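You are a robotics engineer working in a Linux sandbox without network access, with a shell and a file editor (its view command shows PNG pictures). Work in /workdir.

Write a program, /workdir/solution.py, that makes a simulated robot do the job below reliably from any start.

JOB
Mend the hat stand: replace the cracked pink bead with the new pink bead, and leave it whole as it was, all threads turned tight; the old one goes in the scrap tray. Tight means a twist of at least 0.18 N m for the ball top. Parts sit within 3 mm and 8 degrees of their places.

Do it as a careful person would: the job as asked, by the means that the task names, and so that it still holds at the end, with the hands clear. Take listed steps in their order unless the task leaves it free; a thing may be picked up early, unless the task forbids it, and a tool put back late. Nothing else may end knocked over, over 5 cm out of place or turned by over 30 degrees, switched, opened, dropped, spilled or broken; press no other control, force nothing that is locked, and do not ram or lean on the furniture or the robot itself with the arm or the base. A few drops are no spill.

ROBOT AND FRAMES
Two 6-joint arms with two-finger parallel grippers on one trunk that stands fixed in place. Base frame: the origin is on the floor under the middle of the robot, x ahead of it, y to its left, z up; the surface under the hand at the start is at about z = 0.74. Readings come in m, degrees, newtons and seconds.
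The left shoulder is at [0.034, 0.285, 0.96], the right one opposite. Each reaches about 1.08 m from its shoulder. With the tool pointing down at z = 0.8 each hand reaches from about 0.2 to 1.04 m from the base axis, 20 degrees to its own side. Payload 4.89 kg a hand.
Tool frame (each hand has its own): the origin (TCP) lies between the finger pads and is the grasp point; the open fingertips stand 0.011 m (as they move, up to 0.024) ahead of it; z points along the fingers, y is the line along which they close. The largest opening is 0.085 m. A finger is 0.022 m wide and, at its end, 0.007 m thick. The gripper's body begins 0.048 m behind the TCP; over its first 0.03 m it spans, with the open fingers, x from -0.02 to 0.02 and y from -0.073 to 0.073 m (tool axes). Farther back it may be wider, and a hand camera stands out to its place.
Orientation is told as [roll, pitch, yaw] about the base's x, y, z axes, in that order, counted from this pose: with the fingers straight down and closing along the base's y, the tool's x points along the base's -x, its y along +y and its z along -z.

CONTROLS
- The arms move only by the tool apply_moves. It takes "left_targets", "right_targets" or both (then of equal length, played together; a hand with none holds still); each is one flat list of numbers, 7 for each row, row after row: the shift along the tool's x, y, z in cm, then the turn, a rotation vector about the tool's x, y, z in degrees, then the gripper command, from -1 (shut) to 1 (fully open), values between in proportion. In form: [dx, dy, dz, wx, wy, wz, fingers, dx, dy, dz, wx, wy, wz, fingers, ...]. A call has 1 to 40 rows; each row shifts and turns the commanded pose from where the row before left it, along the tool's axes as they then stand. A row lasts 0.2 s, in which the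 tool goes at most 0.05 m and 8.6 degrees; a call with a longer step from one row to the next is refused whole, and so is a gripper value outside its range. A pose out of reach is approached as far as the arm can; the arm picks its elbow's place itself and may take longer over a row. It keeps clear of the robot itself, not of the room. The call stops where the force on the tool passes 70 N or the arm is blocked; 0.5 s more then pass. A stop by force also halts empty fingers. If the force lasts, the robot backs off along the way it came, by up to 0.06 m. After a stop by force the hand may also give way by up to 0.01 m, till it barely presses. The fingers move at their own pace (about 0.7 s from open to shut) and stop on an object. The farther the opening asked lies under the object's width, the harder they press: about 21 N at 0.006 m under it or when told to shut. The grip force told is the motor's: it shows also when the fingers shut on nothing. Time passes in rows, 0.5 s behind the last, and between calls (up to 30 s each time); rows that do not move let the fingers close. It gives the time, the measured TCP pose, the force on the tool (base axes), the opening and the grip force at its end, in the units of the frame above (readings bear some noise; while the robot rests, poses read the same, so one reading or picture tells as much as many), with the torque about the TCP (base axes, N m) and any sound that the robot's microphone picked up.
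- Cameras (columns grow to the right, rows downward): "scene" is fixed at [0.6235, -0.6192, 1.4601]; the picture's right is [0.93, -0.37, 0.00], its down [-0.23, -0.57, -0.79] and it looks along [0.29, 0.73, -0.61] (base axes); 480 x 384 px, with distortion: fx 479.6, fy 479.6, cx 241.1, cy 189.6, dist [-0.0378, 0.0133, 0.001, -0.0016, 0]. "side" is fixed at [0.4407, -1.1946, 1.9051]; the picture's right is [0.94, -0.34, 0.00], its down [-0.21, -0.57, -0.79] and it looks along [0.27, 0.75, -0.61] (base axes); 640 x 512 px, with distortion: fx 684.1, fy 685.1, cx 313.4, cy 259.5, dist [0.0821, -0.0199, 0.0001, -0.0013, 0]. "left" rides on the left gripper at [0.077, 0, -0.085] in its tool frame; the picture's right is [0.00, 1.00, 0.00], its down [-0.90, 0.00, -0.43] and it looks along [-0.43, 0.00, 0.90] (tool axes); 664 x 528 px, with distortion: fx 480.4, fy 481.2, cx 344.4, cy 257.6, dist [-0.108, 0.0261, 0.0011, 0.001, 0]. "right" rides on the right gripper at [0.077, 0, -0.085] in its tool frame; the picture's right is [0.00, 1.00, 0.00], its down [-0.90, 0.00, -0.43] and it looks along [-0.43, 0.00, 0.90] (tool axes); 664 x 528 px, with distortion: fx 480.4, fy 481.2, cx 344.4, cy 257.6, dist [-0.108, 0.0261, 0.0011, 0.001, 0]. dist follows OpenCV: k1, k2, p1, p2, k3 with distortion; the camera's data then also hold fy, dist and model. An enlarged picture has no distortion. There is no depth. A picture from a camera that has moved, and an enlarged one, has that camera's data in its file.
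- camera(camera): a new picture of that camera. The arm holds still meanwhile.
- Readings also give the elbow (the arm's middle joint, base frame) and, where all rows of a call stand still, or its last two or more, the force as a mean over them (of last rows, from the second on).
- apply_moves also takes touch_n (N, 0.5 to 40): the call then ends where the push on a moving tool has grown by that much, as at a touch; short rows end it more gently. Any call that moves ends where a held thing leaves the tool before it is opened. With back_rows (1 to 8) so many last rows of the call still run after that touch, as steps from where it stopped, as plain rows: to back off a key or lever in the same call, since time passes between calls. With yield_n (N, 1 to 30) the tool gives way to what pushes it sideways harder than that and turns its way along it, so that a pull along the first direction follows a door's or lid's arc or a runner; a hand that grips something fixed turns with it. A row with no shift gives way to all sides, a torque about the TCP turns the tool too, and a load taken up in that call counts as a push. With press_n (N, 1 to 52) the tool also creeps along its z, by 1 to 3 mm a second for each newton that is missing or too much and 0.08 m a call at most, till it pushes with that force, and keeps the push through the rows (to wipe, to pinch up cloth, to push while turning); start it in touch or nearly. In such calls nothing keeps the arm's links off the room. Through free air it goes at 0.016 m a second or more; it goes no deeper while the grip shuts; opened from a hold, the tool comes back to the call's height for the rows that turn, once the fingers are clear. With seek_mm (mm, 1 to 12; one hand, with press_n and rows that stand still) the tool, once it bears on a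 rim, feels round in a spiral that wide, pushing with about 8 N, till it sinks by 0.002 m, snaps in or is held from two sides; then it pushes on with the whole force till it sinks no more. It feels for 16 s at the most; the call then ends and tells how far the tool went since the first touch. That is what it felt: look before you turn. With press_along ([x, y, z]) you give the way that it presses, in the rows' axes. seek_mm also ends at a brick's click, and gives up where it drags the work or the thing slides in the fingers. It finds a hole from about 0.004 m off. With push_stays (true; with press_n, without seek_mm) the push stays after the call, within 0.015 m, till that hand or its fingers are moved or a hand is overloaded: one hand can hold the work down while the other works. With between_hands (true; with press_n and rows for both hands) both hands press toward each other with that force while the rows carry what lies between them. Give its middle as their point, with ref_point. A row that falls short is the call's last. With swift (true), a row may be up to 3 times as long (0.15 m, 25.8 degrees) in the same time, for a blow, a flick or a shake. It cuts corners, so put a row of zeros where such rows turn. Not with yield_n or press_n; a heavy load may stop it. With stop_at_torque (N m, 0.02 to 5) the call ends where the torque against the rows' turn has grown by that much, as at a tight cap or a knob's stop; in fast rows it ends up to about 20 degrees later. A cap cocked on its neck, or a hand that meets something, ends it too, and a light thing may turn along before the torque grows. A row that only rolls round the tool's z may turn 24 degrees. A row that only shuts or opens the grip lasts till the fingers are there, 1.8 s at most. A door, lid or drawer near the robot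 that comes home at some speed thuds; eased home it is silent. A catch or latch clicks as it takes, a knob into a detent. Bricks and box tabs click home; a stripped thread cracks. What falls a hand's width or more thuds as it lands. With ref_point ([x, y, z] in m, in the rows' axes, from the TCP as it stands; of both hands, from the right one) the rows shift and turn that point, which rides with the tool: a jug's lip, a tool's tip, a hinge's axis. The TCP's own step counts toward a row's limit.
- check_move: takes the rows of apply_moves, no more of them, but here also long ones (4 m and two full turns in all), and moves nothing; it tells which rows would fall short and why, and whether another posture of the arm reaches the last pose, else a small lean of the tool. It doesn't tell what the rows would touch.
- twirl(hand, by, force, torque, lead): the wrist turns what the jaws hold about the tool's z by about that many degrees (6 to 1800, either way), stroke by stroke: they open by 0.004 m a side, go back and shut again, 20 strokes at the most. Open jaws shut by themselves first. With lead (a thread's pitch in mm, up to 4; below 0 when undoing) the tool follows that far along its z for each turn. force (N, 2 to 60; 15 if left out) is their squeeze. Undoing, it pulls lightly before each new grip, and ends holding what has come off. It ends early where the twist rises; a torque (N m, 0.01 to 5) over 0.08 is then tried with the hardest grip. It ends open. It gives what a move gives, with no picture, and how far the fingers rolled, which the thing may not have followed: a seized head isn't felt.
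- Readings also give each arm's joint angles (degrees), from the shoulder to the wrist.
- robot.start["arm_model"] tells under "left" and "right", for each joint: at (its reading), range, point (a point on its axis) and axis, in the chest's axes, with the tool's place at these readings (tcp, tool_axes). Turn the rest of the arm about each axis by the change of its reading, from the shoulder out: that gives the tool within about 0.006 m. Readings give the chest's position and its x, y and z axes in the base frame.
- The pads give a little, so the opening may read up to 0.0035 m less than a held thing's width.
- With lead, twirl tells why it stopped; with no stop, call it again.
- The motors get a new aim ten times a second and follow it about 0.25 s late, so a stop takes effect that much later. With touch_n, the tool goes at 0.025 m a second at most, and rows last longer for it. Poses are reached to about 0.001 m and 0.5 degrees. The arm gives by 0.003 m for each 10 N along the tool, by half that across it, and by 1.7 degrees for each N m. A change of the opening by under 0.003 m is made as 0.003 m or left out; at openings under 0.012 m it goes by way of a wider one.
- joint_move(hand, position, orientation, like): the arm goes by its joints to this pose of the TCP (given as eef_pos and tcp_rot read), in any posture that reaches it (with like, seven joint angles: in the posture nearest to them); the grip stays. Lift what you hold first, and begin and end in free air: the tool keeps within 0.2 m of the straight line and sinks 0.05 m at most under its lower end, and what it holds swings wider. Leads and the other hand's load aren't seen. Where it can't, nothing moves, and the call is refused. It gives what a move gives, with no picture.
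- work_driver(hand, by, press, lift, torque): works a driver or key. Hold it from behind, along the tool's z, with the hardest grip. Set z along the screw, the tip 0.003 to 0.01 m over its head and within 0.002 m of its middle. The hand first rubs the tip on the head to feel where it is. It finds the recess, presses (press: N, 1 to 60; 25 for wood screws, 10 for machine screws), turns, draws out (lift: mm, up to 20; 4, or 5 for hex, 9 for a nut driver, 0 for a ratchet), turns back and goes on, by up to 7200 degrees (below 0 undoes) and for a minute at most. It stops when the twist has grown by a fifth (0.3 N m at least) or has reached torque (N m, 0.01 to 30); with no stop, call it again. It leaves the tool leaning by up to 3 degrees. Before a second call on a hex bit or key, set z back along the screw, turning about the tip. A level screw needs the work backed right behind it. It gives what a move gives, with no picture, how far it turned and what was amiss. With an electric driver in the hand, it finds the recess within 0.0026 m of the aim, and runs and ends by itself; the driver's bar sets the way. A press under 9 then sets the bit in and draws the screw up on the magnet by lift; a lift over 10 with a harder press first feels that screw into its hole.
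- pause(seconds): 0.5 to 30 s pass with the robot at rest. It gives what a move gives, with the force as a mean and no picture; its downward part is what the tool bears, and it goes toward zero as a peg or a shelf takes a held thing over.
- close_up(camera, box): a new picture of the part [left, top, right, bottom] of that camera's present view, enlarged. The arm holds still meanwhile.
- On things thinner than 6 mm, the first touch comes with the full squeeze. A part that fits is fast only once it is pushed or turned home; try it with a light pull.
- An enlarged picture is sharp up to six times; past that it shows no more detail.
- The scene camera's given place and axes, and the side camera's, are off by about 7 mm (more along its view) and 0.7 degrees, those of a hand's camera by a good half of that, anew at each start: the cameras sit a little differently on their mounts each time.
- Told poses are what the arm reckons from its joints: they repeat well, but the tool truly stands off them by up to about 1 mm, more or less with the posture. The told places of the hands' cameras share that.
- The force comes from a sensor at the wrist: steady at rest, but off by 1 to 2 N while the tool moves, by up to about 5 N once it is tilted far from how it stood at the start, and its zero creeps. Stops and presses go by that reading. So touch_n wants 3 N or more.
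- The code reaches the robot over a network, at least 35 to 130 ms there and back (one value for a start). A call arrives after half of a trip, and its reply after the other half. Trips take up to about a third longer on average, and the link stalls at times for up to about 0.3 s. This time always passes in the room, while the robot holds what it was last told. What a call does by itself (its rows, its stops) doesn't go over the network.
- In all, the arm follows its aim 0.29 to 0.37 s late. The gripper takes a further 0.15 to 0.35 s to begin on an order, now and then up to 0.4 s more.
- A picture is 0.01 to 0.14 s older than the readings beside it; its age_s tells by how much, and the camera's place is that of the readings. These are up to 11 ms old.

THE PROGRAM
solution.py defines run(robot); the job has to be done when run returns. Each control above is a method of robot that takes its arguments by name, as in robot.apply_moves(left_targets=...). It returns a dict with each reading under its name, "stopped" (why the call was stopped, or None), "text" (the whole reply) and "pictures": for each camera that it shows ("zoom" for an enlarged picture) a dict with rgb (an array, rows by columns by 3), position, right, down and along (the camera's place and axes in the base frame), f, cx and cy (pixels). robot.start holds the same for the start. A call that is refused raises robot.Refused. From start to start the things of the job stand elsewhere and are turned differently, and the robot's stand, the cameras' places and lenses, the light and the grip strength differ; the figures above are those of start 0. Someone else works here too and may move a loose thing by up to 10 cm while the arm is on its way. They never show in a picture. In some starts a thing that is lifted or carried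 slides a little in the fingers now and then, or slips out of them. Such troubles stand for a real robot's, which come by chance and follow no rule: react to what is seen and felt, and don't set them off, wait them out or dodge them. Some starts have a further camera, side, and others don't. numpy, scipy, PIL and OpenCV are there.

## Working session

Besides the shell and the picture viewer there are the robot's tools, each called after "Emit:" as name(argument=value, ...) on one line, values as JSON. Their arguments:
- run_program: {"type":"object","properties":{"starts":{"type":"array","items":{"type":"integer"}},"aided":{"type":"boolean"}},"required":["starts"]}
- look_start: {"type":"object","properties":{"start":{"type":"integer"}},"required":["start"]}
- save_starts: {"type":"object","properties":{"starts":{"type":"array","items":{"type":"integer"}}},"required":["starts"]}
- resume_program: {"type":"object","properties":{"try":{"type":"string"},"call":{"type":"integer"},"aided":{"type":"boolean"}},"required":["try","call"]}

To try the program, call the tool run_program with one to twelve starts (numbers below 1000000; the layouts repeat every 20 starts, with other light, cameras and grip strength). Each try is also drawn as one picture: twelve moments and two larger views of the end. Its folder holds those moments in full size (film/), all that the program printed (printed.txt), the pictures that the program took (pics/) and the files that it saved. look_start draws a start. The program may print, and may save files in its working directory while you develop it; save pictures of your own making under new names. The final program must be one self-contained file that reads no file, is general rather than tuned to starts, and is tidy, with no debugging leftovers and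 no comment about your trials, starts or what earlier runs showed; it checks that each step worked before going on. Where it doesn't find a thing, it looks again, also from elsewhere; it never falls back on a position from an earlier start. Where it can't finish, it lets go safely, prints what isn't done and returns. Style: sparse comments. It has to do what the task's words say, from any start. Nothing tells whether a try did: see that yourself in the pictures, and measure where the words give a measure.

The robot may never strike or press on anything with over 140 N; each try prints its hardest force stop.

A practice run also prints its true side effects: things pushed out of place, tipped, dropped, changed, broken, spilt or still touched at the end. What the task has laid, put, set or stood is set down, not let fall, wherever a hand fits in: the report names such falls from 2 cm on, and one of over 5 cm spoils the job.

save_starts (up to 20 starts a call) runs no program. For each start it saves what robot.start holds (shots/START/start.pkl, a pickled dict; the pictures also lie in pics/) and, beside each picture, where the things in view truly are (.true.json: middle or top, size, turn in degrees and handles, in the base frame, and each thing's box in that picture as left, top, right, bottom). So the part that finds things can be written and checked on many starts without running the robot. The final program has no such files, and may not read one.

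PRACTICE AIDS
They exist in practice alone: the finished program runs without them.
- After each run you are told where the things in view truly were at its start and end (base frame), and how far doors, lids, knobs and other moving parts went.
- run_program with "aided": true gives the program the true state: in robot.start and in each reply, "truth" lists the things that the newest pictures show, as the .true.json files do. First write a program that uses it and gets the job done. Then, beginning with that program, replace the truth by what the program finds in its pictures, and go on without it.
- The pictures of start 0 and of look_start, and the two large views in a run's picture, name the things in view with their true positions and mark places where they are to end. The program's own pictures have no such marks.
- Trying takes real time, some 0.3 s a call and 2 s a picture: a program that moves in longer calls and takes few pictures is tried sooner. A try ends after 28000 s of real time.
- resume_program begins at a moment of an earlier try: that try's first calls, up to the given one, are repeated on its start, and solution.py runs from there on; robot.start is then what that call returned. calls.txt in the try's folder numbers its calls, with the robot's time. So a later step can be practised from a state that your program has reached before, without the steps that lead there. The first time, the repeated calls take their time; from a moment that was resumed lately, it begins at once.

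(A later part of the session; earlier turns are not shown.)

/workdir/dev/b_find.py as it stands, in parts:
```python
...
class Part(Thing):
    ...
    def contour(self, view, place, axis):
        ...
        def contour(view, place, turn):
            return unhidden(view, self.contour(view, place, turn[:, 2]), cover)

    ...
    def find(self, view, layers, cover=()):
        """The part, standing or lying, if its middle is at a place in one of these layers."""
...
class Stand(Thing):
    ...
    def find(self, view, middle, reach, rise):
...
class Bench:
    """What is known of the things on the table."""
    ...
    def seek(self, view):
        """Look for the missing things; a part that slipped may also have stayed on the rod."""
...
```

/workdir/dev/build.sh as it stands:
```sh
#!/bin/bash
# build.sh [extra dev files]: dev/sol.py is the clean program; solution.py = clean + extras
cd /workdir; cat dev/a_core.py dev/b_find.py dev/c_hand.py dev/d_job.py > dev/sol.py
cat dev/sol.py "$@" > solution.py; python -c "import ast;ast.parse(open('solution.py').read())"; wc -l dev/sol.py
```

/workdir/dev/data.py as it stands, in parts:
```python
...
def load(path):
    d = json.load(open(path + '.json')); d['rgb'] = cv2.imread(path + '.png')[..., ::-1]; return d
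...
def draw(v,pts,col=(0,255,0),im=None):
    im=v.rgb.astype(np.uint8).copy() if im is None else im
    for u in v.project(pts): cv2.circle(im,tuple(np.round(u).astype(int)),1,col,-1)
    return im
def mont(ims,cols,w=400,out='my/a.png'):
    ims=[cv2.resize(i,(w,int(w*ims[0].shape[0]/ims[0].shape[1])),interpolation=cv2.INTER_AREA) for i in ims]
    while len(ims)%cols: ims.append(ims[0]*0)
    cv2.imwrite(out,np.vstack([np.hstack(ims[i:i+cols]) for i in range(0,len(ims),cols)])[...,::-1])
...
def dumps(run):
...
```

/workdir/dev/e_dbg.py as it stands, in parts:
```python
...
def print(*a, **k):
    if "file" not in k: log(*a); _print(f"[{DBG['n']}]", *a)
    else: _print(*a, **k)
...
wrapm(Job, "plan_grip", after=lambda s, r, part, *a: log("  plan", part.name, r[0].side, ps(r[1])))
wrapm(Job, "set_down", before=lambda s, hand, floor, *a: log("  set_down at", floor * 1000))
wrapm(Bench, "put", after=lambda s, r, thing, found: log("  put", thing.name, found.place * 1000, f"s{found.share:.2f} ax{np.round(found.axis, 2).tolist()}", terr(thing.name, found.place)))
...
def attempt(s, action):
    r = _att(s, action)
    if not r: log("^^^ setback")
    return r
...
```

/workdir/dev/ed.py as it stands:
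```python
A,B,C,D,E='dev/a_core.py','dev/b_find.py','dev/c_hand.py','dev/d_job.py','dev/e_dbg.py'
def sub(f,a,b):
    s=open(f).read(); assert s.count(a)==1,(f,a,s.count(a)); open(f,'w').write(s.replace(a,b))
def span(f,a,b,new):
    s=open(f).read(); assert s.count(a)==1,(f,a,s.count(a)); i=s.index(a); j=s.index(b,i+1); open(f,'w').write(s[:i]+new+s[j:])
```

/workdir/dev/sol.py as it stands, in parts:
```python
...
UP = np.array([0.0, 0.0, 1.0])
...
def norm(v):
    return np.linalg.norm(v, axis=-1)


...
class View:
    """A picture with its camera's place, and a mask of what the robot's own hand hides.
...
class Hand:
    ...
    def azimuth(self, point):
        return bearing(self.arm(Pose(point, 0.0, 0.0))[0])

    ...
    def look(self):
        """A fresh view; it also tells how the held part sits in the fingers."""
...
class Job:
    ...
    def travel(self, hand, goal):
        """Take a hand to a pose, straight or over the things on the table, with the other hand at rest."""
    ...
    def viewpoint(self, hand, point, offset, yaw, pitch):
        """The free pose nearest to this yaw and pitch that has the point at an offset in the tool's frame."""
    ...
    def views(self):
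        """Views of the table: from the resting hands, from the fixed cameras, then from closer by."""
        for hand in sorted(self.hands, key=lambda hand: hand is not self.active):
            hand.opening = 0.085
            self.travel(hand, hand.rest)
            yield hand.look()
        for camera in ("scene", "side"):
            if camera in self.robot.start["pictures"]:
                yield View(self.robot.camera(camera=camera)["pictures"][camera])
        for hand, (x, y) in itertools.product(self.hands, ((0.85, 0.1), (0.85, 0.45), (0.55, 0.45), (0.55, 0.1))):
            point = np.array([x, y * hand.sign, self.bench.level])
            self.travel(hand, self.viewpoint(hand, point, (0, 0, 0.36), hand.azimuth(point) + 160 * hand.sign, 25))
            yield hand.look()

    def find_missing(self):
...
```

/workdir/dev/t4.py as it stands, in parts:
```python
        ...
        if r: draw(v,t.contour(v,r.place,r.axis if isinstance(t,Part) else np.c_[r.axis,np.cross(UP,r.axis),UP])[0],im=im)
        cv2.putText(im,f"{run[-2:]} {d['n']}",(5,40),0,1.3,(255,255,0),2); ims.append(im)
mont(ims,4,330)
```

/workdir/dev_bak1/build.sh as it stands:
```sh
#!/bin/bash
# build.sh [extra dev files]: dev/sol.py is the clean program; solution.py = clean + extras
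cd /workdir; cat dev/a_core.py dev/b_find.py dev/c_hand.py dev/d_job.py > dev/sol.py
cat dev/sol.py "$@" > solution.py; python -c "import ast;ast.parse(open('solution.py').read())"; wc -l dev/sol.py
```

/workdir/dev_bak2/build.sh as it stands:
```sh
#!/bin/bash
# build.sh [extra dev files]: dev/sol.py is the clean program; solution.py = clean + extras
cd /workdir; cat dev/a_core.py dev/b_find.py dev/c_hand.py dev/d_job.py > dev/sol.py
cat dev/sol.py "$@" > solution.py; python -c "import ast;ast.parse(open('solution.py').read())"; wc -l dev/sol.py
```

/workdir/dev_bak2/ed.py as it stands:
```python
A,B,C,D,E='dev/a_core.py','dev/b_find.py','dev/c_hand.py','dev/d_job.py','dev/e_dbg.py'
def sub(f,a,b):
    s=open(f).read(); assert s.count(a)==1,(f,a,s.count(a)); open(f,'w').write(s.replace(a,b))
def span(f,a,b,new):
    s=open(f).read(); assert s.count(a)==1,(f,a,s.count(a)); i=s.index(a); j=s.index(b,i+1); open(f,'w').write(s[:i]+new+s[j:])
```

```bash
cd /workdir; cat > dev/t11.py <<'EOF'
from data import *
# fixed cameras and start pictures: is the new bead found once the stand is known?
n={}
for k in range(20):
    st=pickle.load(open(f'shots/{k}/start.pkl','rb'))
    for cam,pic in st['pictures'].items():
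        if cam not in('scene','side'): continue
        tr=json.load(open(glob.glob(f'shots/{k}/pics/*{cam}.true.json')[0])); tr=tr if isinstance(tr,list) else tr.get('things',tr)
        T={o['name']:o for o in tr}
        if 'pink bead' not in T or 'ball top' not in T: print(k,cam,'hidden'); continue
        b=Bench(); v=View(pic); t0=time.time(); b.seek(v)
        out=[]
        for t,nm in ((b.stand,'ball top'),(b.new,'pink bead'),(b.tray,'scrap')):
            o=T.get(nm); out.append(None if t.lost else o and round(1000*norm((t.place-(o.get('centre') or o['top']))[:2])))
        print(k,cam,out,round(time.time()-t0,1))
EOF
python dev/t11.py
```

```text
0 scene [5, None, 3] 3.4
0 side [5, None, 6] 4.5
1 scene [4, 3, 4] 5.1
1 side [10, 15, 7] 3.2
2 scene [32, None, 29] 5.8
2 side [2, 3, 4] 2.5
3 scene [11, None, 11] 5.0
3 side [4, None, 4] 5.7
4 scene [5, 12, 5] 3.0
4 side [18, 14, 15] 2.6
5 scene [9, None, 11] 1.6
5 side [3, None, None] 5.5
6 scene [16, 25, 13] 3.3
6 side [14, 15, 13] 1.6
7 scene [13, 29, 11] 2.2
7 side [19, 19, 17] 2.4
8 scene [4, 425, 3] 3.9
8 side [7, 7, None] 1.7
9 scene [12, 14, 12] 4.1
9 side [47, 41, 38] 5.3
10 scene [3, 12, 6] 3.7
10 side [5, 41, 8] 5.4
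11 scene [19, 30, 19] 3.1
11 side [2, 8, 2] 3.1
12 scene [12, None, 14] 6.6
12 side [7, 9, 5] 3.3
13 scene [28, None, 23] 6.7
13 side [13, 3, 10] 6.1
14 scene [9, 20, 8] 5.2
14 side [9, 4, 9] 4.2
15 scene [4, 5, 5] 2.5
15 side [7, 9, 9] 4.7
16 scene [11, 19, None] 5.6
16 side [7, 6, 6] 5.1
17 scene [15, None, 15] 6.0
17 side [10, 8, 12] 3.0
18 scene [7, 4, 6] 2.6
18 side [12, 6, None] 4.6
19 scene [6, 3, None] 1.9
19 side [5, 11, 6] 4.9
```

```bash
cd /workdir; cat > dev/t12.py <<'EOF'
from data import *
for run in sorted(sum((glob.glob(a) for a in sys.argv[1:]),[])):
    if not os.path.exists(run+'/dump.pkl'): continue
    b=Bench(); seen={}; t0=time.time()
    for d,v,_ in dumps(run):
        if d['wanted']: break
        seen[d['n']]=v; T=d['truth']
    vs=list(seen.values())[:2]
    for k in range(len(vs)):
        for v in vs[:k+1][::-1]: b.seek(v)
    out=[]
    for t,nm in ((b.stand,'ball top'),(b.new,'pink bead'),(b.tray,'scrap')):
        o=T.get(nm); out.append(None if t.lost else o and round(1000*norm((t.place-(o.get('centre') or o['top']))[:2])))
    print(run,len(seen),out,round(time.time()-t0,1))
EOF
python dev/t12.py 'runs/007*' 'runs/008*' 'runs/009*' 'runs/011*' 'runs/012*'
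```

```text
runs/009_start1 2 [2, 1, 3] 1.6
runs/009_start16 2 [1, 8, 2] 3.5
runs/009_start3 2 [None, None, None] 3.0
runs/009_start9 2 [5, 2, 7] 1.3
runs/011_start40 2 [1, 1, 1] 1.3
runs/011_start42 2 [None, None, None] 2.9
runs/011_start44 2 [None, None, None] 2.9
runs/011_start46 2 [2, 5, 3] 1.3
runs/011_start47 2 [3, 3, 5] 1.4
runs/011_start49 2 [6, 3, 8] 1.4
runs/011_start51 2 [4, 4, 4] 1.8
runs/011_start53 2 [5, 2, 6] 1.4
runs/012_start41 2 [3, 3, 3] 1.3
runs/012_start45 2 [5, 4, 7] 1.9
runs/012_start48 2 [1, 2, 2] 2.3
runs/012_start50 2 [None, None, None] 3.4
runs/012_start52 2 [None, None, None] 3.2
runs/012_start54 2 [2, 2, 3] 1.5
runs/012_start55 2 [5, 3, 7] 1.6
runs/012_start57 2 [1, 2, 1] 1.5
```

```bash
cd /workdir; sed -i "s/seen\[d\['n'\]\]=v/seen[tuple(v.eye)]=v/" dev/t12.py; python dev/t12.py 'runs/009*' 'runs/011*' 'runs/012*'
```

```text
runs/009_start1 2 [2, 1, 3] 1.5
runs/009_start16 2 [1, 8, 2] 3.8
runs/009_start3 2 [2, 13, 1] 3.8
runs/009_start9 2 [5, 2, 7] 1.7
runs/011_start40 2 [1, 1, 1] 1.6
runs/011_start42 2 [4, 9, 2] 4.0
runs/011_start44 2 [3, 1, 2] 3.2
runs/011_start46 2 [2, 5, 3] 1.8
runs/011_start47 2 [3, 3, 5] 1.8
runs/011_start49 2 [6, 3, 8] 1.7
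runs/011_start51 2 [4, 4, 4] 2.4
runs/011_start53 2 [5, 2, 6] 1.9
runs/012_start41 2 [3, 3, 3] 1.8
runs/012_start45 2 [5, 4, 7] 2.1
runs/012_start48 2 [1, 2, 2] 2.6
runs/012_start50 2 [3, 2, 3] 3.3
runs/012_start52 2 [2, 3, 2] 3.0
runs/012_start54 2 [2, 2, 3] 1.7
runs/012_start55 2 [5, 3, 7] 2.0
runs/012_start57 2 [1, 2, 1] 1.7
```

```bash
cd /workdir; cat > /tmp/e1.py <<'EOF'
import sys; sys.path.insert(0,'dev')
from ed import *
sub(D,'''            self.travel(hand, self.viewpoint(hand, point, (0, 0, 0.36), hand.azimuth(point) + 160 * hand.sign, 25))
            yield hand.look()
''','''            yaw = hand.azimuth(point) + 160 * hand.sign
            if self.attempt(lambda: self.travel(hand, self.viewpoint(hand, point, (0, 0, 0.36), yaw, 25))):
                yield hand.look()
''')
EOF
python /tmp/e1.py; dev/build.sh dev/e_dbg.py
```

```text
1515 dev/sol.py
```

Emit:
run_program(starts=[60,61,63,65,68,72,76,78], aided=true)

```text
start 60: the program ran to its end; ended at 275 s after 186 calls; force stops 0; side effects: hs cracked is still touched; picture: runs/013_start60/film.png
truly, at the start (base frame, m): hat stand foot middle [0.856, 0.073, 0.835], turned -97.0 degrees; white bead middle [0.856, 0.073, 0.785], turned -97.0 degrees; yellow bead middle [0.856, 0.073, 0.821], turned -97.0 degrees; pink bead middle [0.863, 0.187, 0.767], turned 68.0 degrees; teal bead middle [0.856, 0.073, 0.893], turned -97.0 degrees; ball top middle [0.856, 0.073, 0.937], turned -97.0 degrees; cracked pink bead middle [0.856, 0.073, 0.857], turned -97.0 degrees; scrap top [0.813, -0.116, 0.753], turned -90.0 degrees; scrap tray middle [0.813, -0.116, 0.761], turned -90.0 degrees
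truly, at the end (base frame, m): hat stand foot middle [0.857, 0.073, 0.835], turned -98.0 degrees; white bead middle [0.857, 0.073, 0.785], turned -98.0 degrees; yellow bead middle [0.857, 0.073, 0.821], turned -98.0 degrees; pink bead middle [0.863, 0.187, 0.767], turned 68.0 degrees; teal bead middle [0.825, 0.407, 0.767], turned -74.0 degrees; ball top middle [0.825, 0.293, 0.775], turned 139.0 degrees; cracked pink bead middle [0.857, 0.073, 0.951], turned -97.0 degrees; scrap top [0.813, -0.116, 0.753], turned -90.0 degrees; mending board middle [0.893, 0.084, 0.744], turned -90.0 degrees; scrap tray middle [0.813, -0.116, 0.761], turned -90.0 degrees; hat stand leaflet middle [1.214, 0.0, 0.873], turned -85.0 degrees
Traceback (most recent call last):
  File "solution.py", line 1591, in run
    try: job.run()
         ~~~~~~~^^
  File "solution.py", line 1504, in run
    if self.attempt(step):
       ~~~~~~~~~~~~^^^^^^
  File "solution.py", line 1577, in attempt
    r = _att(s, action)
  File "solution.py", line 1491, in attempt
    action()
    ~~~~~~^^
  File "solution.py", line 1550, in g
    r = f(s, *a, **k)
  File "solution.py", line 1371, in scrap
    self.set_down(hand, self.tray.place + UP * TRAY_FLOOR, hover=TRAY_HEIGHT + 0.012)
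    ~~~~~~~~~~~~~^^^^^^^^^^^^^^^^^^^^^^^^^^^^^^^^^^^^^^^^^^^^^^^^^^^^^^^^^^^^^^^^^^^^
  File "solution.py", line 1549, in g
    if before: before(s, *a, **k)
               ~~~~~~^^^^^^^^^^^^
TypeError: <lambda>() got an unexpected keyword argument 'hover'
[186] end 275 tight T None

start 61: the program ran to its end; ended at 277 s after 183 calls; force stops 0; side effects: hs cracked is still touched; picture: runs/013_start61/film.png
truly, at the start (base frame, m): hat stand foot middle [0.871, 0.159, 0.835], turned -112.0 degrees; white bead middle [0.871, 0.159, 0.785], turned -112.0 degrees; yellow bead middle [0.871, 0.159, 0.821], turned -112.0 degrees; pink bead middle [0.741, 0.054, 0.767], turned 178.0 degrees; teal bead middle [0.871, 0.159, 0.893], turned -112.0 degrees; ball top middle [0.871, 0.159, 0.937], turned -112.0 degrees; cracked pink bead middle [0.871, 0.159, 0.857], turned -112.0 degrees; scrap top [0.819, -0.079, 0.753], turned -87.0 degrees; scrap tray middle [0.819, -0.079, 0.761], turned -87.0 degrees
truly, at the end (base frame, m): hat stand foot middle [0.868, 0.156, 0.835], turned -106.0 degrees; white bead middle [0.868, 0.156, 0.785], turned -105.0 degrees; yellow bead middle [0.868, 0.156, 0.821], turned -105.0 degrees; pink bead middle [0.741, 0.054, 0.767], turned 178.0 degrees; teal bead middle [0.836, 0.405, 0.767], turned -87.0 degrees; ball top middle [0.836, 0.295, 0.775], turned 126.0 degrees; cracked pink bead middle [0.868, 0.156, 0.952], turned -105.0 degrees; scrap top [0.819, -0.079, 0.753], turned -87.0 degrees; mending board middle [0.888, 0.125, 0.744], turned -87.0 degrees; scrap tray middle [0.819, -0.079, 0.761], turned -87.0 degrees; hat stand leaflet middle [1.205, 0.188, 0.873], turned -90.0 degrees
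Traceback (most recent call last):
  File "solution.py", line 1591, in run
    try: job.run()
         ~~~~~~~^^
  File "solution.py", line 1504, in run
    if self.attempt(step):
       ~~~~~~~~~~~~^^^^^^
  File "solution.py", line 1577, in attempt
    r = _att(s, action)
  File "solution.py", line 1491, in attempt
    action()
    ~~~~~~^^
  File "solution.py", line 1550, in g
    r = f(s, *a, **k)
  File "solution.py", line 1371, in scrap
    self.set_down(hand, self.tray.place + UP * TRAY_FLOOR, hover=TRAY_HEIGHT + 0.012)
    ~~~~~~~~~~~~~^^^^^^^^^^^^^^^^^^^^^^^^^^^^^^^^^^^^^^^^^^^^^^^^^^^^^^^^^^^^^^^^^^^^
  File "solution.py", line 1549, in g
    if before: before(s, *a, **k)
               ~~~~~~^^^^^^^^^^^^
TypeError: <lambda>() got an unexpected keyword argument 'hover'
[183] end 277 tight T None

start 63: the program ran to its end; ended at 498 s after 315 calls; force stops 0; side effects: hs cracked is still touched; picture: runs/013_start63/film.png
truly, at the start (base frame, m): hat stand foot middle [0.897, -0.105, 0.835], turned -82.0 degrees; white bead middle [0.897, -0.105, 0.785], turned -82.0 degrees; yellow bead middle [0.897, -0.105, 0.821], turned -82.0 degrees; pink bead middle [0.781, 0.16, 0.767], turned 150.0 degrees; teal bead middle [0.897, -0.105, 0.893], turned -82.0 degrees; ball top middle [0.897, -0.105, 0.937], turned -82.0 degrees; cracked pink bead middle [0.897, -0.105, 0.857], turned -82.0 degrees; scrap top [0.754, -0.002, 0.753], turned -178.0 degrees
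truly, at the end (base frame, m): hat stand foot middle [0.897, -0.104, 0.835], turned -79.0 degrees; white bead middle [0.897, -0.104, 0.785], turned -79.0 degrees; yellow bead middle [0.897, -0.104, 0.821], turned -79.0 degrees; pink bead middle [0.781, 0.16, 0.767], turned 150.0 degrees; teal bead middle [0.871, -0.354, 0.767], turned -95.0 degrees; ball top middle [0.866, -0.245, 0.775], turned -22.0 degrees; cracked pink bead middle [0.897, -0.104, 0.951], turned -79.0 degrees; scrap top [0.754, -0.002, 0.753], turned -178.0 degrees; mending board middle [0.903, -0.045, 0.744], turned -93.0 degrees; scrap tray middle [0.754, -0.002, 0.761], turned -178.0 degrees; hat stand leaflet middle [1.231, 0.058, 0.873], turned -90.0 degrees
Traceback (most recent call last):
  File "solution.py", line 1591, in run
    try: job.run()
         ~~~~~~~^^
  File "solution.py", line 1504, in run
    if self.attempt(step):
       ~~~~~~~~~~~~^^^^^^
  File "solution.py", line 1577, in attempt
    r = _att(s, action)
  File "solution.py", line 1491, in attempt
    action()
    ~~~~~~^^
  File "solution.py", line 1550, in g
    r = f(s, *a, **k)
  File "solution.py", line 1371, in scrap
    self.set_down(hand, self.tray.place + UP * TRAY_FLOOR, hover=TRAY_HEIGHT + 0.012)
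    ~~~~~~~~~~~~~^^^^^^^^^^^^^^^^^^^^^^^^^^^^^^^^^^^^^^^^^^^^^^^^^^^^^^^^^^^^^^^^^^^^
  File "solution.py", line 1549, in g
    if before: before(s, *a, **k)
               ~~~~~~^^^^^^^^^^^^
TypeError: <lambda>() got an unexpected keyword argument 'hover'
[315] end 498 tight T None

start 65: the program ran to its end; ended at 257 s after 178 calls; force stops 0; side effects: hs cracked is still touched; picture: runs/013_start65/film.png
truly, at the start (base frame, m): hat stand foot middle [0.835, 0.108, 0.835], turned -33.0 degrees; white bead middle [0.835, 0.108, 0.785], turned -33.0 degrees; yellow bead middle [0.835, 0.108, 0.821], turned -33.0 degrees; pink bead middle [0.882, 0.236, 0.767], turned -150.0 degrees; teal bead middle [0.835, 0.108, 0.893], turned -33.0 degrees; ball top middle [0.835, 0.108, 0.937], turned -33.0 degrees; cracked pink bead middle [0.835, 0.108, 0.857], turned -33.0 degrees; scrap top [0.803, -0.066, 0.753], turned -91.0 degrees; scrap tray middle [0.803, -0.066, 0.761], turned -91.0 degrees
truly, at the end (base frame, m): hat stand foot middle [0.835, 0.108, 0.835], turned -33.0 degrees; white bead middle [0.835, 0.108, 0.785], turned -33.0 degrees; yellow bead middle [0.835, 0.108, 0.821], turned -33.0 degrees; pink bead middle [0.882, 0.236, 0.767], turned -150.0 degrees; teal bead middle [0.805, 0.34, 0.767], turned -25.0 degrees; ball top middle [0.77, 0.235, 0.775], turned -141.0 degrees; cracked pink bead middle [0.835, 0.109, 0.951], turned -33.0 degrees; scrap top [0.803, -0.066, 0.753], turned -91.0 degrees; mending board middle [0.886, 0.133, 0.744], turned -91.0 degrees; scrap tray middle [0.803, -0.066, 0.761], turned -91.0 degrees; hat stand leaflet middle [1.231, 0.137, 0.873], turned -90.0 degrees
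Traceback (most recent call last):
  File "solution.py", line 1591, in run
    try: job.run()
         ~~~~~~~^^
  File "solution.py", line 1504, in run
    if self.attempt(step):
       ~~~~~~~~~~~~^^^^^^
  File "solution.py", line 1577, in attempt
    r = _att(s, action)
  File "solution.py", line 1491, in attempt
    action()
    ~~~~~~^^
  File "solution.py", line 1550, in g
    r = f(s, *a, **k)
  File "solution.py", line 1371, in scrap
    self.set_down(hand, self.tray.place + UP * TRAY_FLOOR, hover=TRAY_HEIGHT + 0.012)
    ~~~~~~~~~~~~~^^^^^^^^^^^^^^^^^^^^^^^^^^^^^^^^^^^^^^^^^^^^^^^^^^^^^^^^^^^^^^^^^^^^
  File "solution.py", line 1549, in g
    if before: before(s, *a, **k)
               ~~~~~~^^^^^^^^^^^^
TypeError: <lambda>() got an unexpected keyword argument 'hover'
[178] end 257 tight T None

start 68: the program ran to its end; ended at 260 s after 174 calls; force stops 0; side effects: hs cracked is still touched; picture: runs/013_start68/film.png
truly, at the start (base frame, m): hat stand foot middle [0.848, 0.05, 0.835], turned -62.0 degrees; white bead middle [0.848, 0.05, 0.785], turned -62.0 degrees; yellow bead middle [0.848, 0.05, 0.821], turned -62.0 degrees; pink bead middle [0.939, 0.243, 0.767], turned 67.0 degrees; teal bead middle [0.848, 0.05, 0.893], turned -62.0 degrees; ball top middle [0.848, 0.05, 0.937], turned -62.0 degrees; cracked pink bead middle [0.848, 0.05, 0.857], turned -62.0 degrees; scrap top [0.879, -0.18, 0.753], turned -89.0 degrees
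truly, at the end (base frame, m): hat stand foot middle [0.847, 0.05, 0.835], turned -62.0 degrees; white bead middle [0.847, 0.05, 0.785], turned -62.0 degrees; yellow bead middle [0.847, 0.05, 0.821], turned -62.0 degrees; pink bead middle [0.939, 0.243, 0.767], turned 67.0 degrees; teal bead middle [0.824, 0.301, 0.767], turned -45.0 degrees; ball top middle [0.825, 0.191, 0.775], turned 178.0 degrees; cracked pink bead middle [0.847, 0.051, 0.951], turned -62.0 degrees; scrap top [0.879, -0.18, 0.753], turned -89.0 degrees; mending board middle [0.957, 0.02, 0.744], turned -89.0 degrees; scrap tray middle [0.879, -0.18, 0.761], turned -89.0 degrees
Traceback (most recent call last):
  File "solution.py", line 1591, in run
    try: job.run()
         ~~~~~~~^^
  File "solution.py", line 1504, in run
    if self.attempt(step):
       ~~~~~~~~~~~~^^^^^^
  File "solution.py", line 1577, in attempt
    r = _att(s, action)
  File "solution.py", line 1491, in attempt
    action()
    ~~~~~~^^
  File "solution.py", line 1550, in g
    r = f(s, *a, **k)
  File "solution.py", line 1371, in scrap
    self.set_down(hand, self.tray.place + UP * TRAY_FLOOR, hover=TRAY_HEIGHT + 0.012)
    ~~~~~~~~~~~~~^^^^^^^^^^^^^^^^^^^^^^^^^^^^^^^^^^^^^^^^^^^^^^^^^^^^^^^^^^^^^^^^^^^^
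  File "solution.py", line 1549, in g
    if before: before(s, *a, **k)
               ~~~~~~^^^^^^^^^^^^
TypeError: <lambda>() got an unexpected keyword argument 'hover'
[174] end 260 tight T None

start 72: the program ran to its end; ended at 283 s after 185 calls; force stops 0; side effects: hs cracked is still touched; picture: runs/013_start72/film.png
truly, at the start (base frame, m): hat stand foot middle [0.755, -0.005, 0.835], turned -53.0 degrees; white bead middle [0.755, -0.005, 0.785], turned -53.0 degrees; yellow bead middle [0.755, -0.005, 0.821], turned -53.0 degrees; pink bead middle [0.759, 0.245, 0.767], turned 154.0 degrees; teal bead middle [0.755, -0.005, 0.893], turned -53.0 degrees; ball top middle [0.755, -0.005, 0.937], turned -53.0 degrees; cracked pink bead middle [0.755, -0.005, 0.857], turned -53.0 degrees; scrap top [0.749, -0.189, 0.753], turned -86.0 degrees
truly, at the end (base frame, m): hat stand foot middle [0.755, -0.006, 0.835], turned -51.0 degrees; white bead middle [0.755, -0.006, 0.785], turned -51.0 degrees; yellow bead middle [0.755, -0.006, 0.821], turned -51.0 degrees; pink bead middle [0.759, 0.245, 0.767], turned 154.0 degrees; teal bead middle [0.853, -0.107, 0.767], turned -60.0 degrees; ball top middle [0.697, 0.123, 0.775], turned -173.0 degrees; cracked pink bead middle [0.754, -0.007, 0.951], turned -52.0 degrees; scrap top [0.749, -0.189, 0.753], turned -86.0 degrees; mending board middle [0.816, 0.016, 0.744], turned -86.0 degrees; scrap tray middle [0.749, -0.189, 0.761], turned -86.0 degrees; hat stand leaflet middle [1.138, 0.08, 0.873], turned -89.0 degrees
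Traceback (most recent call last):
  File "solution.py", line 1591, in run
    try: job.run()
         ~~~~~~~^^
  File "solution.py", line 1504, in run
    if self.attempt(step):
       ~~~~~~~~~~~~^^^^^^
  File "solution.py", line 1577, in attempt
    r = _att(s, action)
  File "solution.py", line 1491, in attempt
    action()
    ~~~~~~^^
  File "solution.py", line 1550, in g
    r = f(s, *a, **k)
  File "solution.py", line 1371, in scrap
    self.set_down(hand, self.tray.place + UP * TRAY_FLOOR, hover=TRAY_HEIGHT + 0.012)
    ~~~~~~~~~~~~~^^^^^^^^^^^^^^^^^^^^^^^^^^^^^^^^^^^^^^^^^^^^^^^^^^^^^^^^^^^^^^^^^^^^
  File "solution.py", line 1549, in g
    if before: before(s, *a, **k)
               ~~~~~~^^^^^^^^^^^^
TypeError: <lambda>() got an unexpected keyword argument 'hover'
[185] end 283 tight T None

start 76: the program ran to its end; ended at 268 s after 183 calls; force stops 0; side effects: hs cracked is still touched; picture: runs/013_start76/film.png
truly, at the start (base frame, m): hat stand foot middle [0.908, 0.192, 0.835], turned -102.0 degrees; white bead middle [0.908, 0.192, 0.785], turned -102.0 degrees; yellow bead middle [0.908, 0.192, 0.821], turned -102.0 degrees; pink bead middle [0.989, 0.302, 0.767], turned 135.0 degrees; teal bead middle [0.908, 0.192, 0.893], turned -102.0 degrees; ball top middle [0.908, 0.192, 0.937], turned -102.0 degrees; cracked pink bead middle [0.908, 0.192, 0.857], turned -102.0 degrees; scrap top [0.865, -0.043, 0.753], turned -97.0 degrees
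truly, at the end (base frame, m): hat stand foot middle [0.908, 0.19, 0.835], turned -99.0 degrees; white bead middle [0.908, 0.19, 0.785], turned -99.0 degrees; yellow bead middle [0.908, 0.19, 0.821], turned -99.0 degrees; pink bead middle [0.989, 0.302, 0.767], turned 135.0 degrees; teal bead middle [0.878, 0.437, 0.767], turned -82.0 degrees; ball top middle [0.878, 0.327, 0.775], turned 137.0 degrees; cracked pink bead middle [0.907, 0.19, 0.952], turned -99.0 degrees; scrap top [0.865, -0.043, 0.753], turned -97.0 degrees; mending board middle [0.969, 0.146, 0.744], turned -97.0 degrees; scrap tray middle [0.865, -0.043, 0.761], turned -97.0 degrees; hat stand leaflet middle [1.331, 0.153, 0.873], turned -90.0 degrees
Traceback (most recent call last):
  File "solution.py", line 1591, in run
    try: job.run()
         ~~~~~~~^^
  File "solution.py", line 1504, in run
    if self.attempt(step):
       ~~~~~~~~~~~~^^^^^^
  File "solution.py", line 1577, in attempt
    r = _att(s, action)
  File "solution.py", line 1491, in attempt
    action()
    ~~~~~~^^
  File "solution.py", line 1550, in g
    r = f(s, *a, **k)
  File "solution.py", line 1371, in scrap
    self.set_down(hand, self.tray.place + UP * TRAY_FLOOR, hover=TRAY_HEIGHT + 0.012)
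    ~~~~~~~~~~~~~^^^^^^^^^^^^^^^^^^^^^^^^^^^^^^^^^^^^^^^^^^^^^^^^^^^^^^^^^^^^^^^^^^^^
  File "solution.py", line 1549, in g
    if before: before(s, *a, **k)
               ~~~~~~^^^^^^^^^^^^
TypeError: <lambda>() got an unexpected keyword argument 'hover'
[183] end 268 tight T None

start 78: the program ran to its end; ended at 272 s after 182 calls; force stops 0; side effects: hs cracked is still touched; picture: runs/013_start78/film.png
truly, at the start (base frame, m): hat stand foot middle [0.785, 0.175, 0.835], turned -91.0 degrees; white bead middle [0.785, 0.175, 0.785], turned -91.0 degrees; yellow bead middle [0.785, 0.175, 0.821], turned -91.0 degrees; pink bead middle [0.743, 0.305, 0.767], turned 1.0 degrees; teal bead middle [0.785, 0.175, 0.893], turned -91.0 degrees; ball top middle [0.785, 0.175, 0.937], turned -91.0 degrees; cracked pink bead middle [0.785, 0.175, 0.857], turned -91.0 degrees; scrap top [0.753, -0.088, 0.753], turned -84.0 degrees; scrap tray middle [0.753, -0.088, 0.761], turned -84.0 degrees
truly, at the end (base frame, m): hat stand foot middle [0.784, 0.173, 0.835], turned -87.0 degrees; white bead middle [0.784, 0.173, 0.785], turned -87.0 degrees; yellow bead middle [0.784, 0.173, 0.821], turned -87.0 degrees; pink bead middle [0.743, 0.305, 0.767], turned 1.0 degrees; teal bead middle [0.832, 0.039, 0.767], turned -96.0 degrees; ball top middle [0.721, 0.048, 0.775], turned 151.0 degrees; cracked pink bead middle [0.784, 0.174, 0.952], turned -87.0 degrees; scrap top [0.753, -0.088, 0.753], turned -84.0 degrees; mending board middle [0.813, 0.119, 0.744], turned -84.0 degrees; scrap tray middle [0.753, -0.088, 0.761], turned -84.0 degrees; hat stand leaflet middle [1.162, 0.023, 0.873], turned -85.0 degrees
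Traceback (most recent call last):
  File "solution.py", line 1591, in run
    try: job.run()
         ~~~~~~~^^
  File "solution.py", line 1504, in run
    if self.attempt(step):
       ~~~~~~~~~~~~^^^^^^
  File "solution.py", line 1577, in attempt
    r = _att(s, action)
  File "solution.py", line 1491, in attempt
    action()
    ~~~~~~^^
  File "solution.py", line 1550, in g
    r = f(s, *a, **k)
  File "solution.py", line 1371, in scrap
    self.set_down(hand, self.tray.place + UP * TRAY_FLOOR, hover=TRAY_HEIGHT + 0.012)
    ~~~~~~~~~~~~~^^^^^^^^^^^^^^^^^^^^^^^^^^^^^^^^^^^^^^^^^^^^^^^^^^^^^^^^^^^^^^^^^^^^
  File "solution.py", line 1549, in g
    if before: before(s, *a, **k)
               ~~~~~~^^^^^^^^^^^^
TypeError: <lambda>() got an unexpected keyword argument 'hover'
[182] end 272 tight T None
```

```bash
cd /workdir; sed -i 's/before=lambda s, hand, floor, \*a: log/before=lambda s, hand, floor, *a, **k: log/' dev/e_dbg.py; dev/build.sh dev/e_dbg.py; grep -n "lambda s" dev/e_dbg.py | grep -v '\*\*k' | cut -c1-140; grep -v "stroke\|spot" runs/013_start61/log.txt | cut -c1-260 | tail -32
```

```text
1515 dev/sol.py
42:wrapm(Job, "plan_grip", after=lambda s, r, part, *a: log("  plan", part.name, r[0].side, ps(r[1])))
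44:wrapm(Bench, "put", after=lambda s, r, thing, found: log("  put", thing.name, found.place * 1000, f"s{found.share:.2f} ax{np.round(found.
48:wrapm(Hand, "calibrate", after=lambda s, r, *a: log("calib", s.side, r, s.camera_eye * 1000))
49:wrapm(Hand, "let_go", before=lambda s: log("  let_go", s.held * 1000, "F", s.reading("force")))
50:wrapm(Turner, "centre", after=lambda s, r: log("  centre", s.hand.side, s.pitch, s.sweep, s.stand.seat(s.ball) * 1000, "bias", s.bias * 1
53:wrapm(Turner, "comes_off", after=lambda s, r: log("  comes_off", r, f"{s.hand.push:.1f}"))
54:wrapm(Turner, "tighten", after=lambda s, r: (log("  tighten", r, f"T{s.hand.torque:.2f}"), DBG.update(T=round(s.hand.torque, 2))))
72:wrapm(Bench, "notice", before=_dump, after=lambda s, r, view, wanted=None: wanted and not r and log("  NOT SEEN", wanted.name))
[3 t=3 r=4] calib left True [ 72.1   3.7 -86.1]
[6 t=6 r=8] calib right True [ 76.1   2.  -86. ]
[6 t=6 r=8] == find_missing
[9 t=8 r=12]   put hat stand [876.5 159.5 747.8] s0.97 ax[0.0, 0.0, 1.0]  err[5.5 0.5] tilt0
[9 t=8 r=12]   put scrap tray [823.3 -78.4 747.4] s1.00 ax[-0.05, 1.0, 0.0]  err[4.3 0.6] tilt0
[9 t=8 r=13]   put new pink bead [743.6  56.7 768.5] s0.84 ax[-0.0, 0.0, 1.0]  err[2.6 2.7 1.5] tilt0
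[12 t=12 r=16] == take_ball_off
[15 t=17 r=21]   put hat stand [872.2 158.7 748.7] s0.96 ax[0.0, 0.0, 1.0]  err[ 1.2 -0.3] tilt0
[32 t=38 r=39]   centre left 0 150 [871.2 158.5 936. ] bias [-0.1 -0.1 -0.2]  err[ 0.2 -0.5 -1. ] tilt0
[127 t=189 r=300]   comes_off True -1.1
[130 t=192 r=303] == park 
[130 t=192 r=303]   set_down at [836.5 294.5 748.4]
[130 t=192 r=304]   route [868.  156.1 960.2] y141 p0 [877.5 226.6 960.2] y141 p0 [882.6 264.6 824.1] y141 p0 [836.7 294.4 824.1] y141 p0 [836.7 294.4 794.1] y141 p0
[135 t=201 r=313]   let_go [836.5 294.8 774.1] F [ 0.   0.3 -0.1]
[140 t=207 r=318]   put ball top [836.3 294.4 775.4] s0.91 ax[0.0, 0.0, 1.0]  err[ 0.3 -0.6  0.4] tilt0
[140 t=207 r=318] == take_bead_off
[140 t=207 r=319]   plan teal bead left [864.5 156.9 899.5] y161 p35
[143 t=211 r=322]   put hat stand [868.3 155.8 748.7] s0.84 ax[0.0, 0.0, 1.0]  err[ 0.3 -0.2] tilt0
[143 t=211 r=322]   plan teal bead left [864.8 157.  899.9] y161 p35
[155 t=227 r=335] == park 
[155 t=227 r=335]   set_down at [836.5 404.5 748.4]
[155 t=227 r=336]   route [865.2 156.5 959.9] y161 p35 [874.3 227.8 959.9] y161 p35 [879.1 266.2 854.1] y161 p35 [832.8 404.7 854.1] y179 p35 [832.8 404.7 794.1] y179 p35
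[160 t=236 r=346]   let_go [836.6 404.5 767.9] F [0.8 0.8 0. ]
[165 t=242 r=351]   put teal bead [836.3 404.3 767.4] s0.91 ax[0.0, -0.0, 1.0]  err[ 0.3 -0.7  0.4] tilt0
[165 t=242 r=351] == scrap
[165 t=242 r=352]   plan cracked pink bead left [864.8 157.  863.9] y161 p35
[168 t=252 r=358]   NOT SEEN scrap tray
[171 t=256 r=360]   put scrap tray [832.8 -79.1 748.4] s0.83 ax[-0.06, 1.0, 0.0]  err[13.8 -0.1] tilt0
[171 t=256 r=361]   plan cracked pink bead left [864.8 157.  863.9] y161 p35
[174 t=264 r=366]   put hat stand [868.1 155.8 748.6] s0.82 ax[0.0, 0.0, 1.0]  err[ 0.1 -0.2] tilt0
[174 t=264 r=367]   plan cracked pink bead left [864.6 157.  863.7] y161 p35
[183 t=277 r=380] end 277 tight T None
```

```bash
cd /workdir; grep -H "scrap tray" runs/013*/log.txt | cut -c6-200; cat > /tmp/t.py <<'EOF'
import sys; sys.path.insert(0,'dev')
from data import *
ims=[]
for run in sorted(glob.glob('runs/013*')):
    for d,v,b in dumps(run):
        if d['wanted']!='scrap tray': continue
        r=b.find(v,b.tray); im=(v.rgb*(0.6+0.4*v.open[...,None])).astype(np.uint8)
        if r: draw(v,b.tray.contour(v,r.place,np.c_[r.axis,np.cross(UP,r.axis),UP])[0],im=im)
        cv2.putText(im,f"{run[-2:]} {d['n']}",(5,40),0,1.3,(255,255,0),2); ims.append(im)
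mont(ims,4,400)
EOF
python /tmp/t.py
```

```text
013_start60/log.txt:[9 t=9 r=10]   put scrap tray [ 816.9 -117.4  747.5] s1.00 ax[-0.0, 1.0, 0.0]  err[ 3.9 -1.4] tilt0
013_start60/log.txt:[171 t=251 r=350]   put scrap tray [ 811.4 -114.9  750.3] s0.98 ax[-0.0, 1.0, 0.0]  err[-1.6  1.1] tilt0
013_start61/log.txt:[9 t=8 r=12]   put scrap tray [823.3 -78.4 747.4] s1.00 ax[-0.05, 1.0, 0.0]  err[4.3 0.6] tilt0
013_start61/log.txt:[168 t=252 r=358]   NOT SEEN scrap tray
013_start61/log.txt:[171 t=256 r=360]   put scrap tray [832.8 -79.1 748.4] s0.83 ax[-0.06, 1.0, 0.0]  err[13.8 -0.1] tilt0
013_start63/log.txt:[12 t=12 r=16]   put scrap tray [760.   -1.7 745.6] s0.73 ax[1.0, 0.05, 0.0] 
013_start63/log.txt:[300 t=474 r=627]   put scrap tray [762.1   7.  747.9] s0.77 ax[-0.03, 1.0, 0.0]  err[8.1 9. ] tilt0
013_start65/log.txt:[9 t=8 r=11]   put scrap tray [801.  -70.7 747. ] s1.00 ax[0.02, 1.0, 0.0]  err[-2.  -4.7] tilt0
013_start65/log.txt:[166 t=237 r=299]   put scrap tray [799.1 -65.9 750.4] s1.00 ax[0.02, 1.0, 0.0]  err[-3.9  0.1] tilt0
013_start68/log.txt:[12 t=13 r=17]   put scrap tray [ 875.5 -185.2  747. ] s1.00 ax[-0.01, 1.0, 0.0] 
013_start68/log.txt:[15 t=18 r=24]   put scrap tray [ 888.8 -191.2  749. ] s0.89 ax[1.0, 0.01, 0.0]  err[  9.8 -11.2] tilt0
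013_start68/log.txt:[137 t=198 r=310]   put scrap tray [ 881.5 -178.4  748.5] s1.00 ax[-0.01, 1.0, 0.0]  err[2.5 1.6] tilt0
013_start68/log.txt:[159 t=236 r=346]   put scrap tray [ 891.7 -178.3  749.9] s0.88 ax[-0.01, 1.0, 0.0]  err[12.7  1.7] tilt0
013_start72/log.txt:[13 t=12 r=22]   put scrap tray [ 751.4 -208.7  753.4] s0.88 ax[-0.06, 1.0, 0.0] 
013_start72/log.txt:[173 t=262 r=391]   put scrap tray [ 762.9 -188.9  748.3] s0.81 ax[-0.06, 1.0, 0.0]  err[13.9  0.1] tilt0
013_start76/log.txt:[9 t=9 r=11]   put scrap tray [858.2 -44.5 747.3] s1.00 ax[0.13, 0.99, 0.0] 
013_start76/log.txt:[171 t=248 r=349]   put scrap tray [861.2 -45.2 748.7] s1.00 ax[0.13, 0.99, 0.0]  err[-3.8 -2.2] tilt0
013_start78/log.txt:[9 t=9 r=12]   put scrap tray [755.3 -91.8 748.7] s0.96 ax[-0.1, 1.0, 0.0]  err[ 2.3 -3.8] tilt0
013_start78/log.txt:[168 t=248 r=337]   put scrap tray [761.2 -85.8 748.8] s0.90 ax[0.99, 0.11, 0.0]  err[8.2 2.2] tilt0
```

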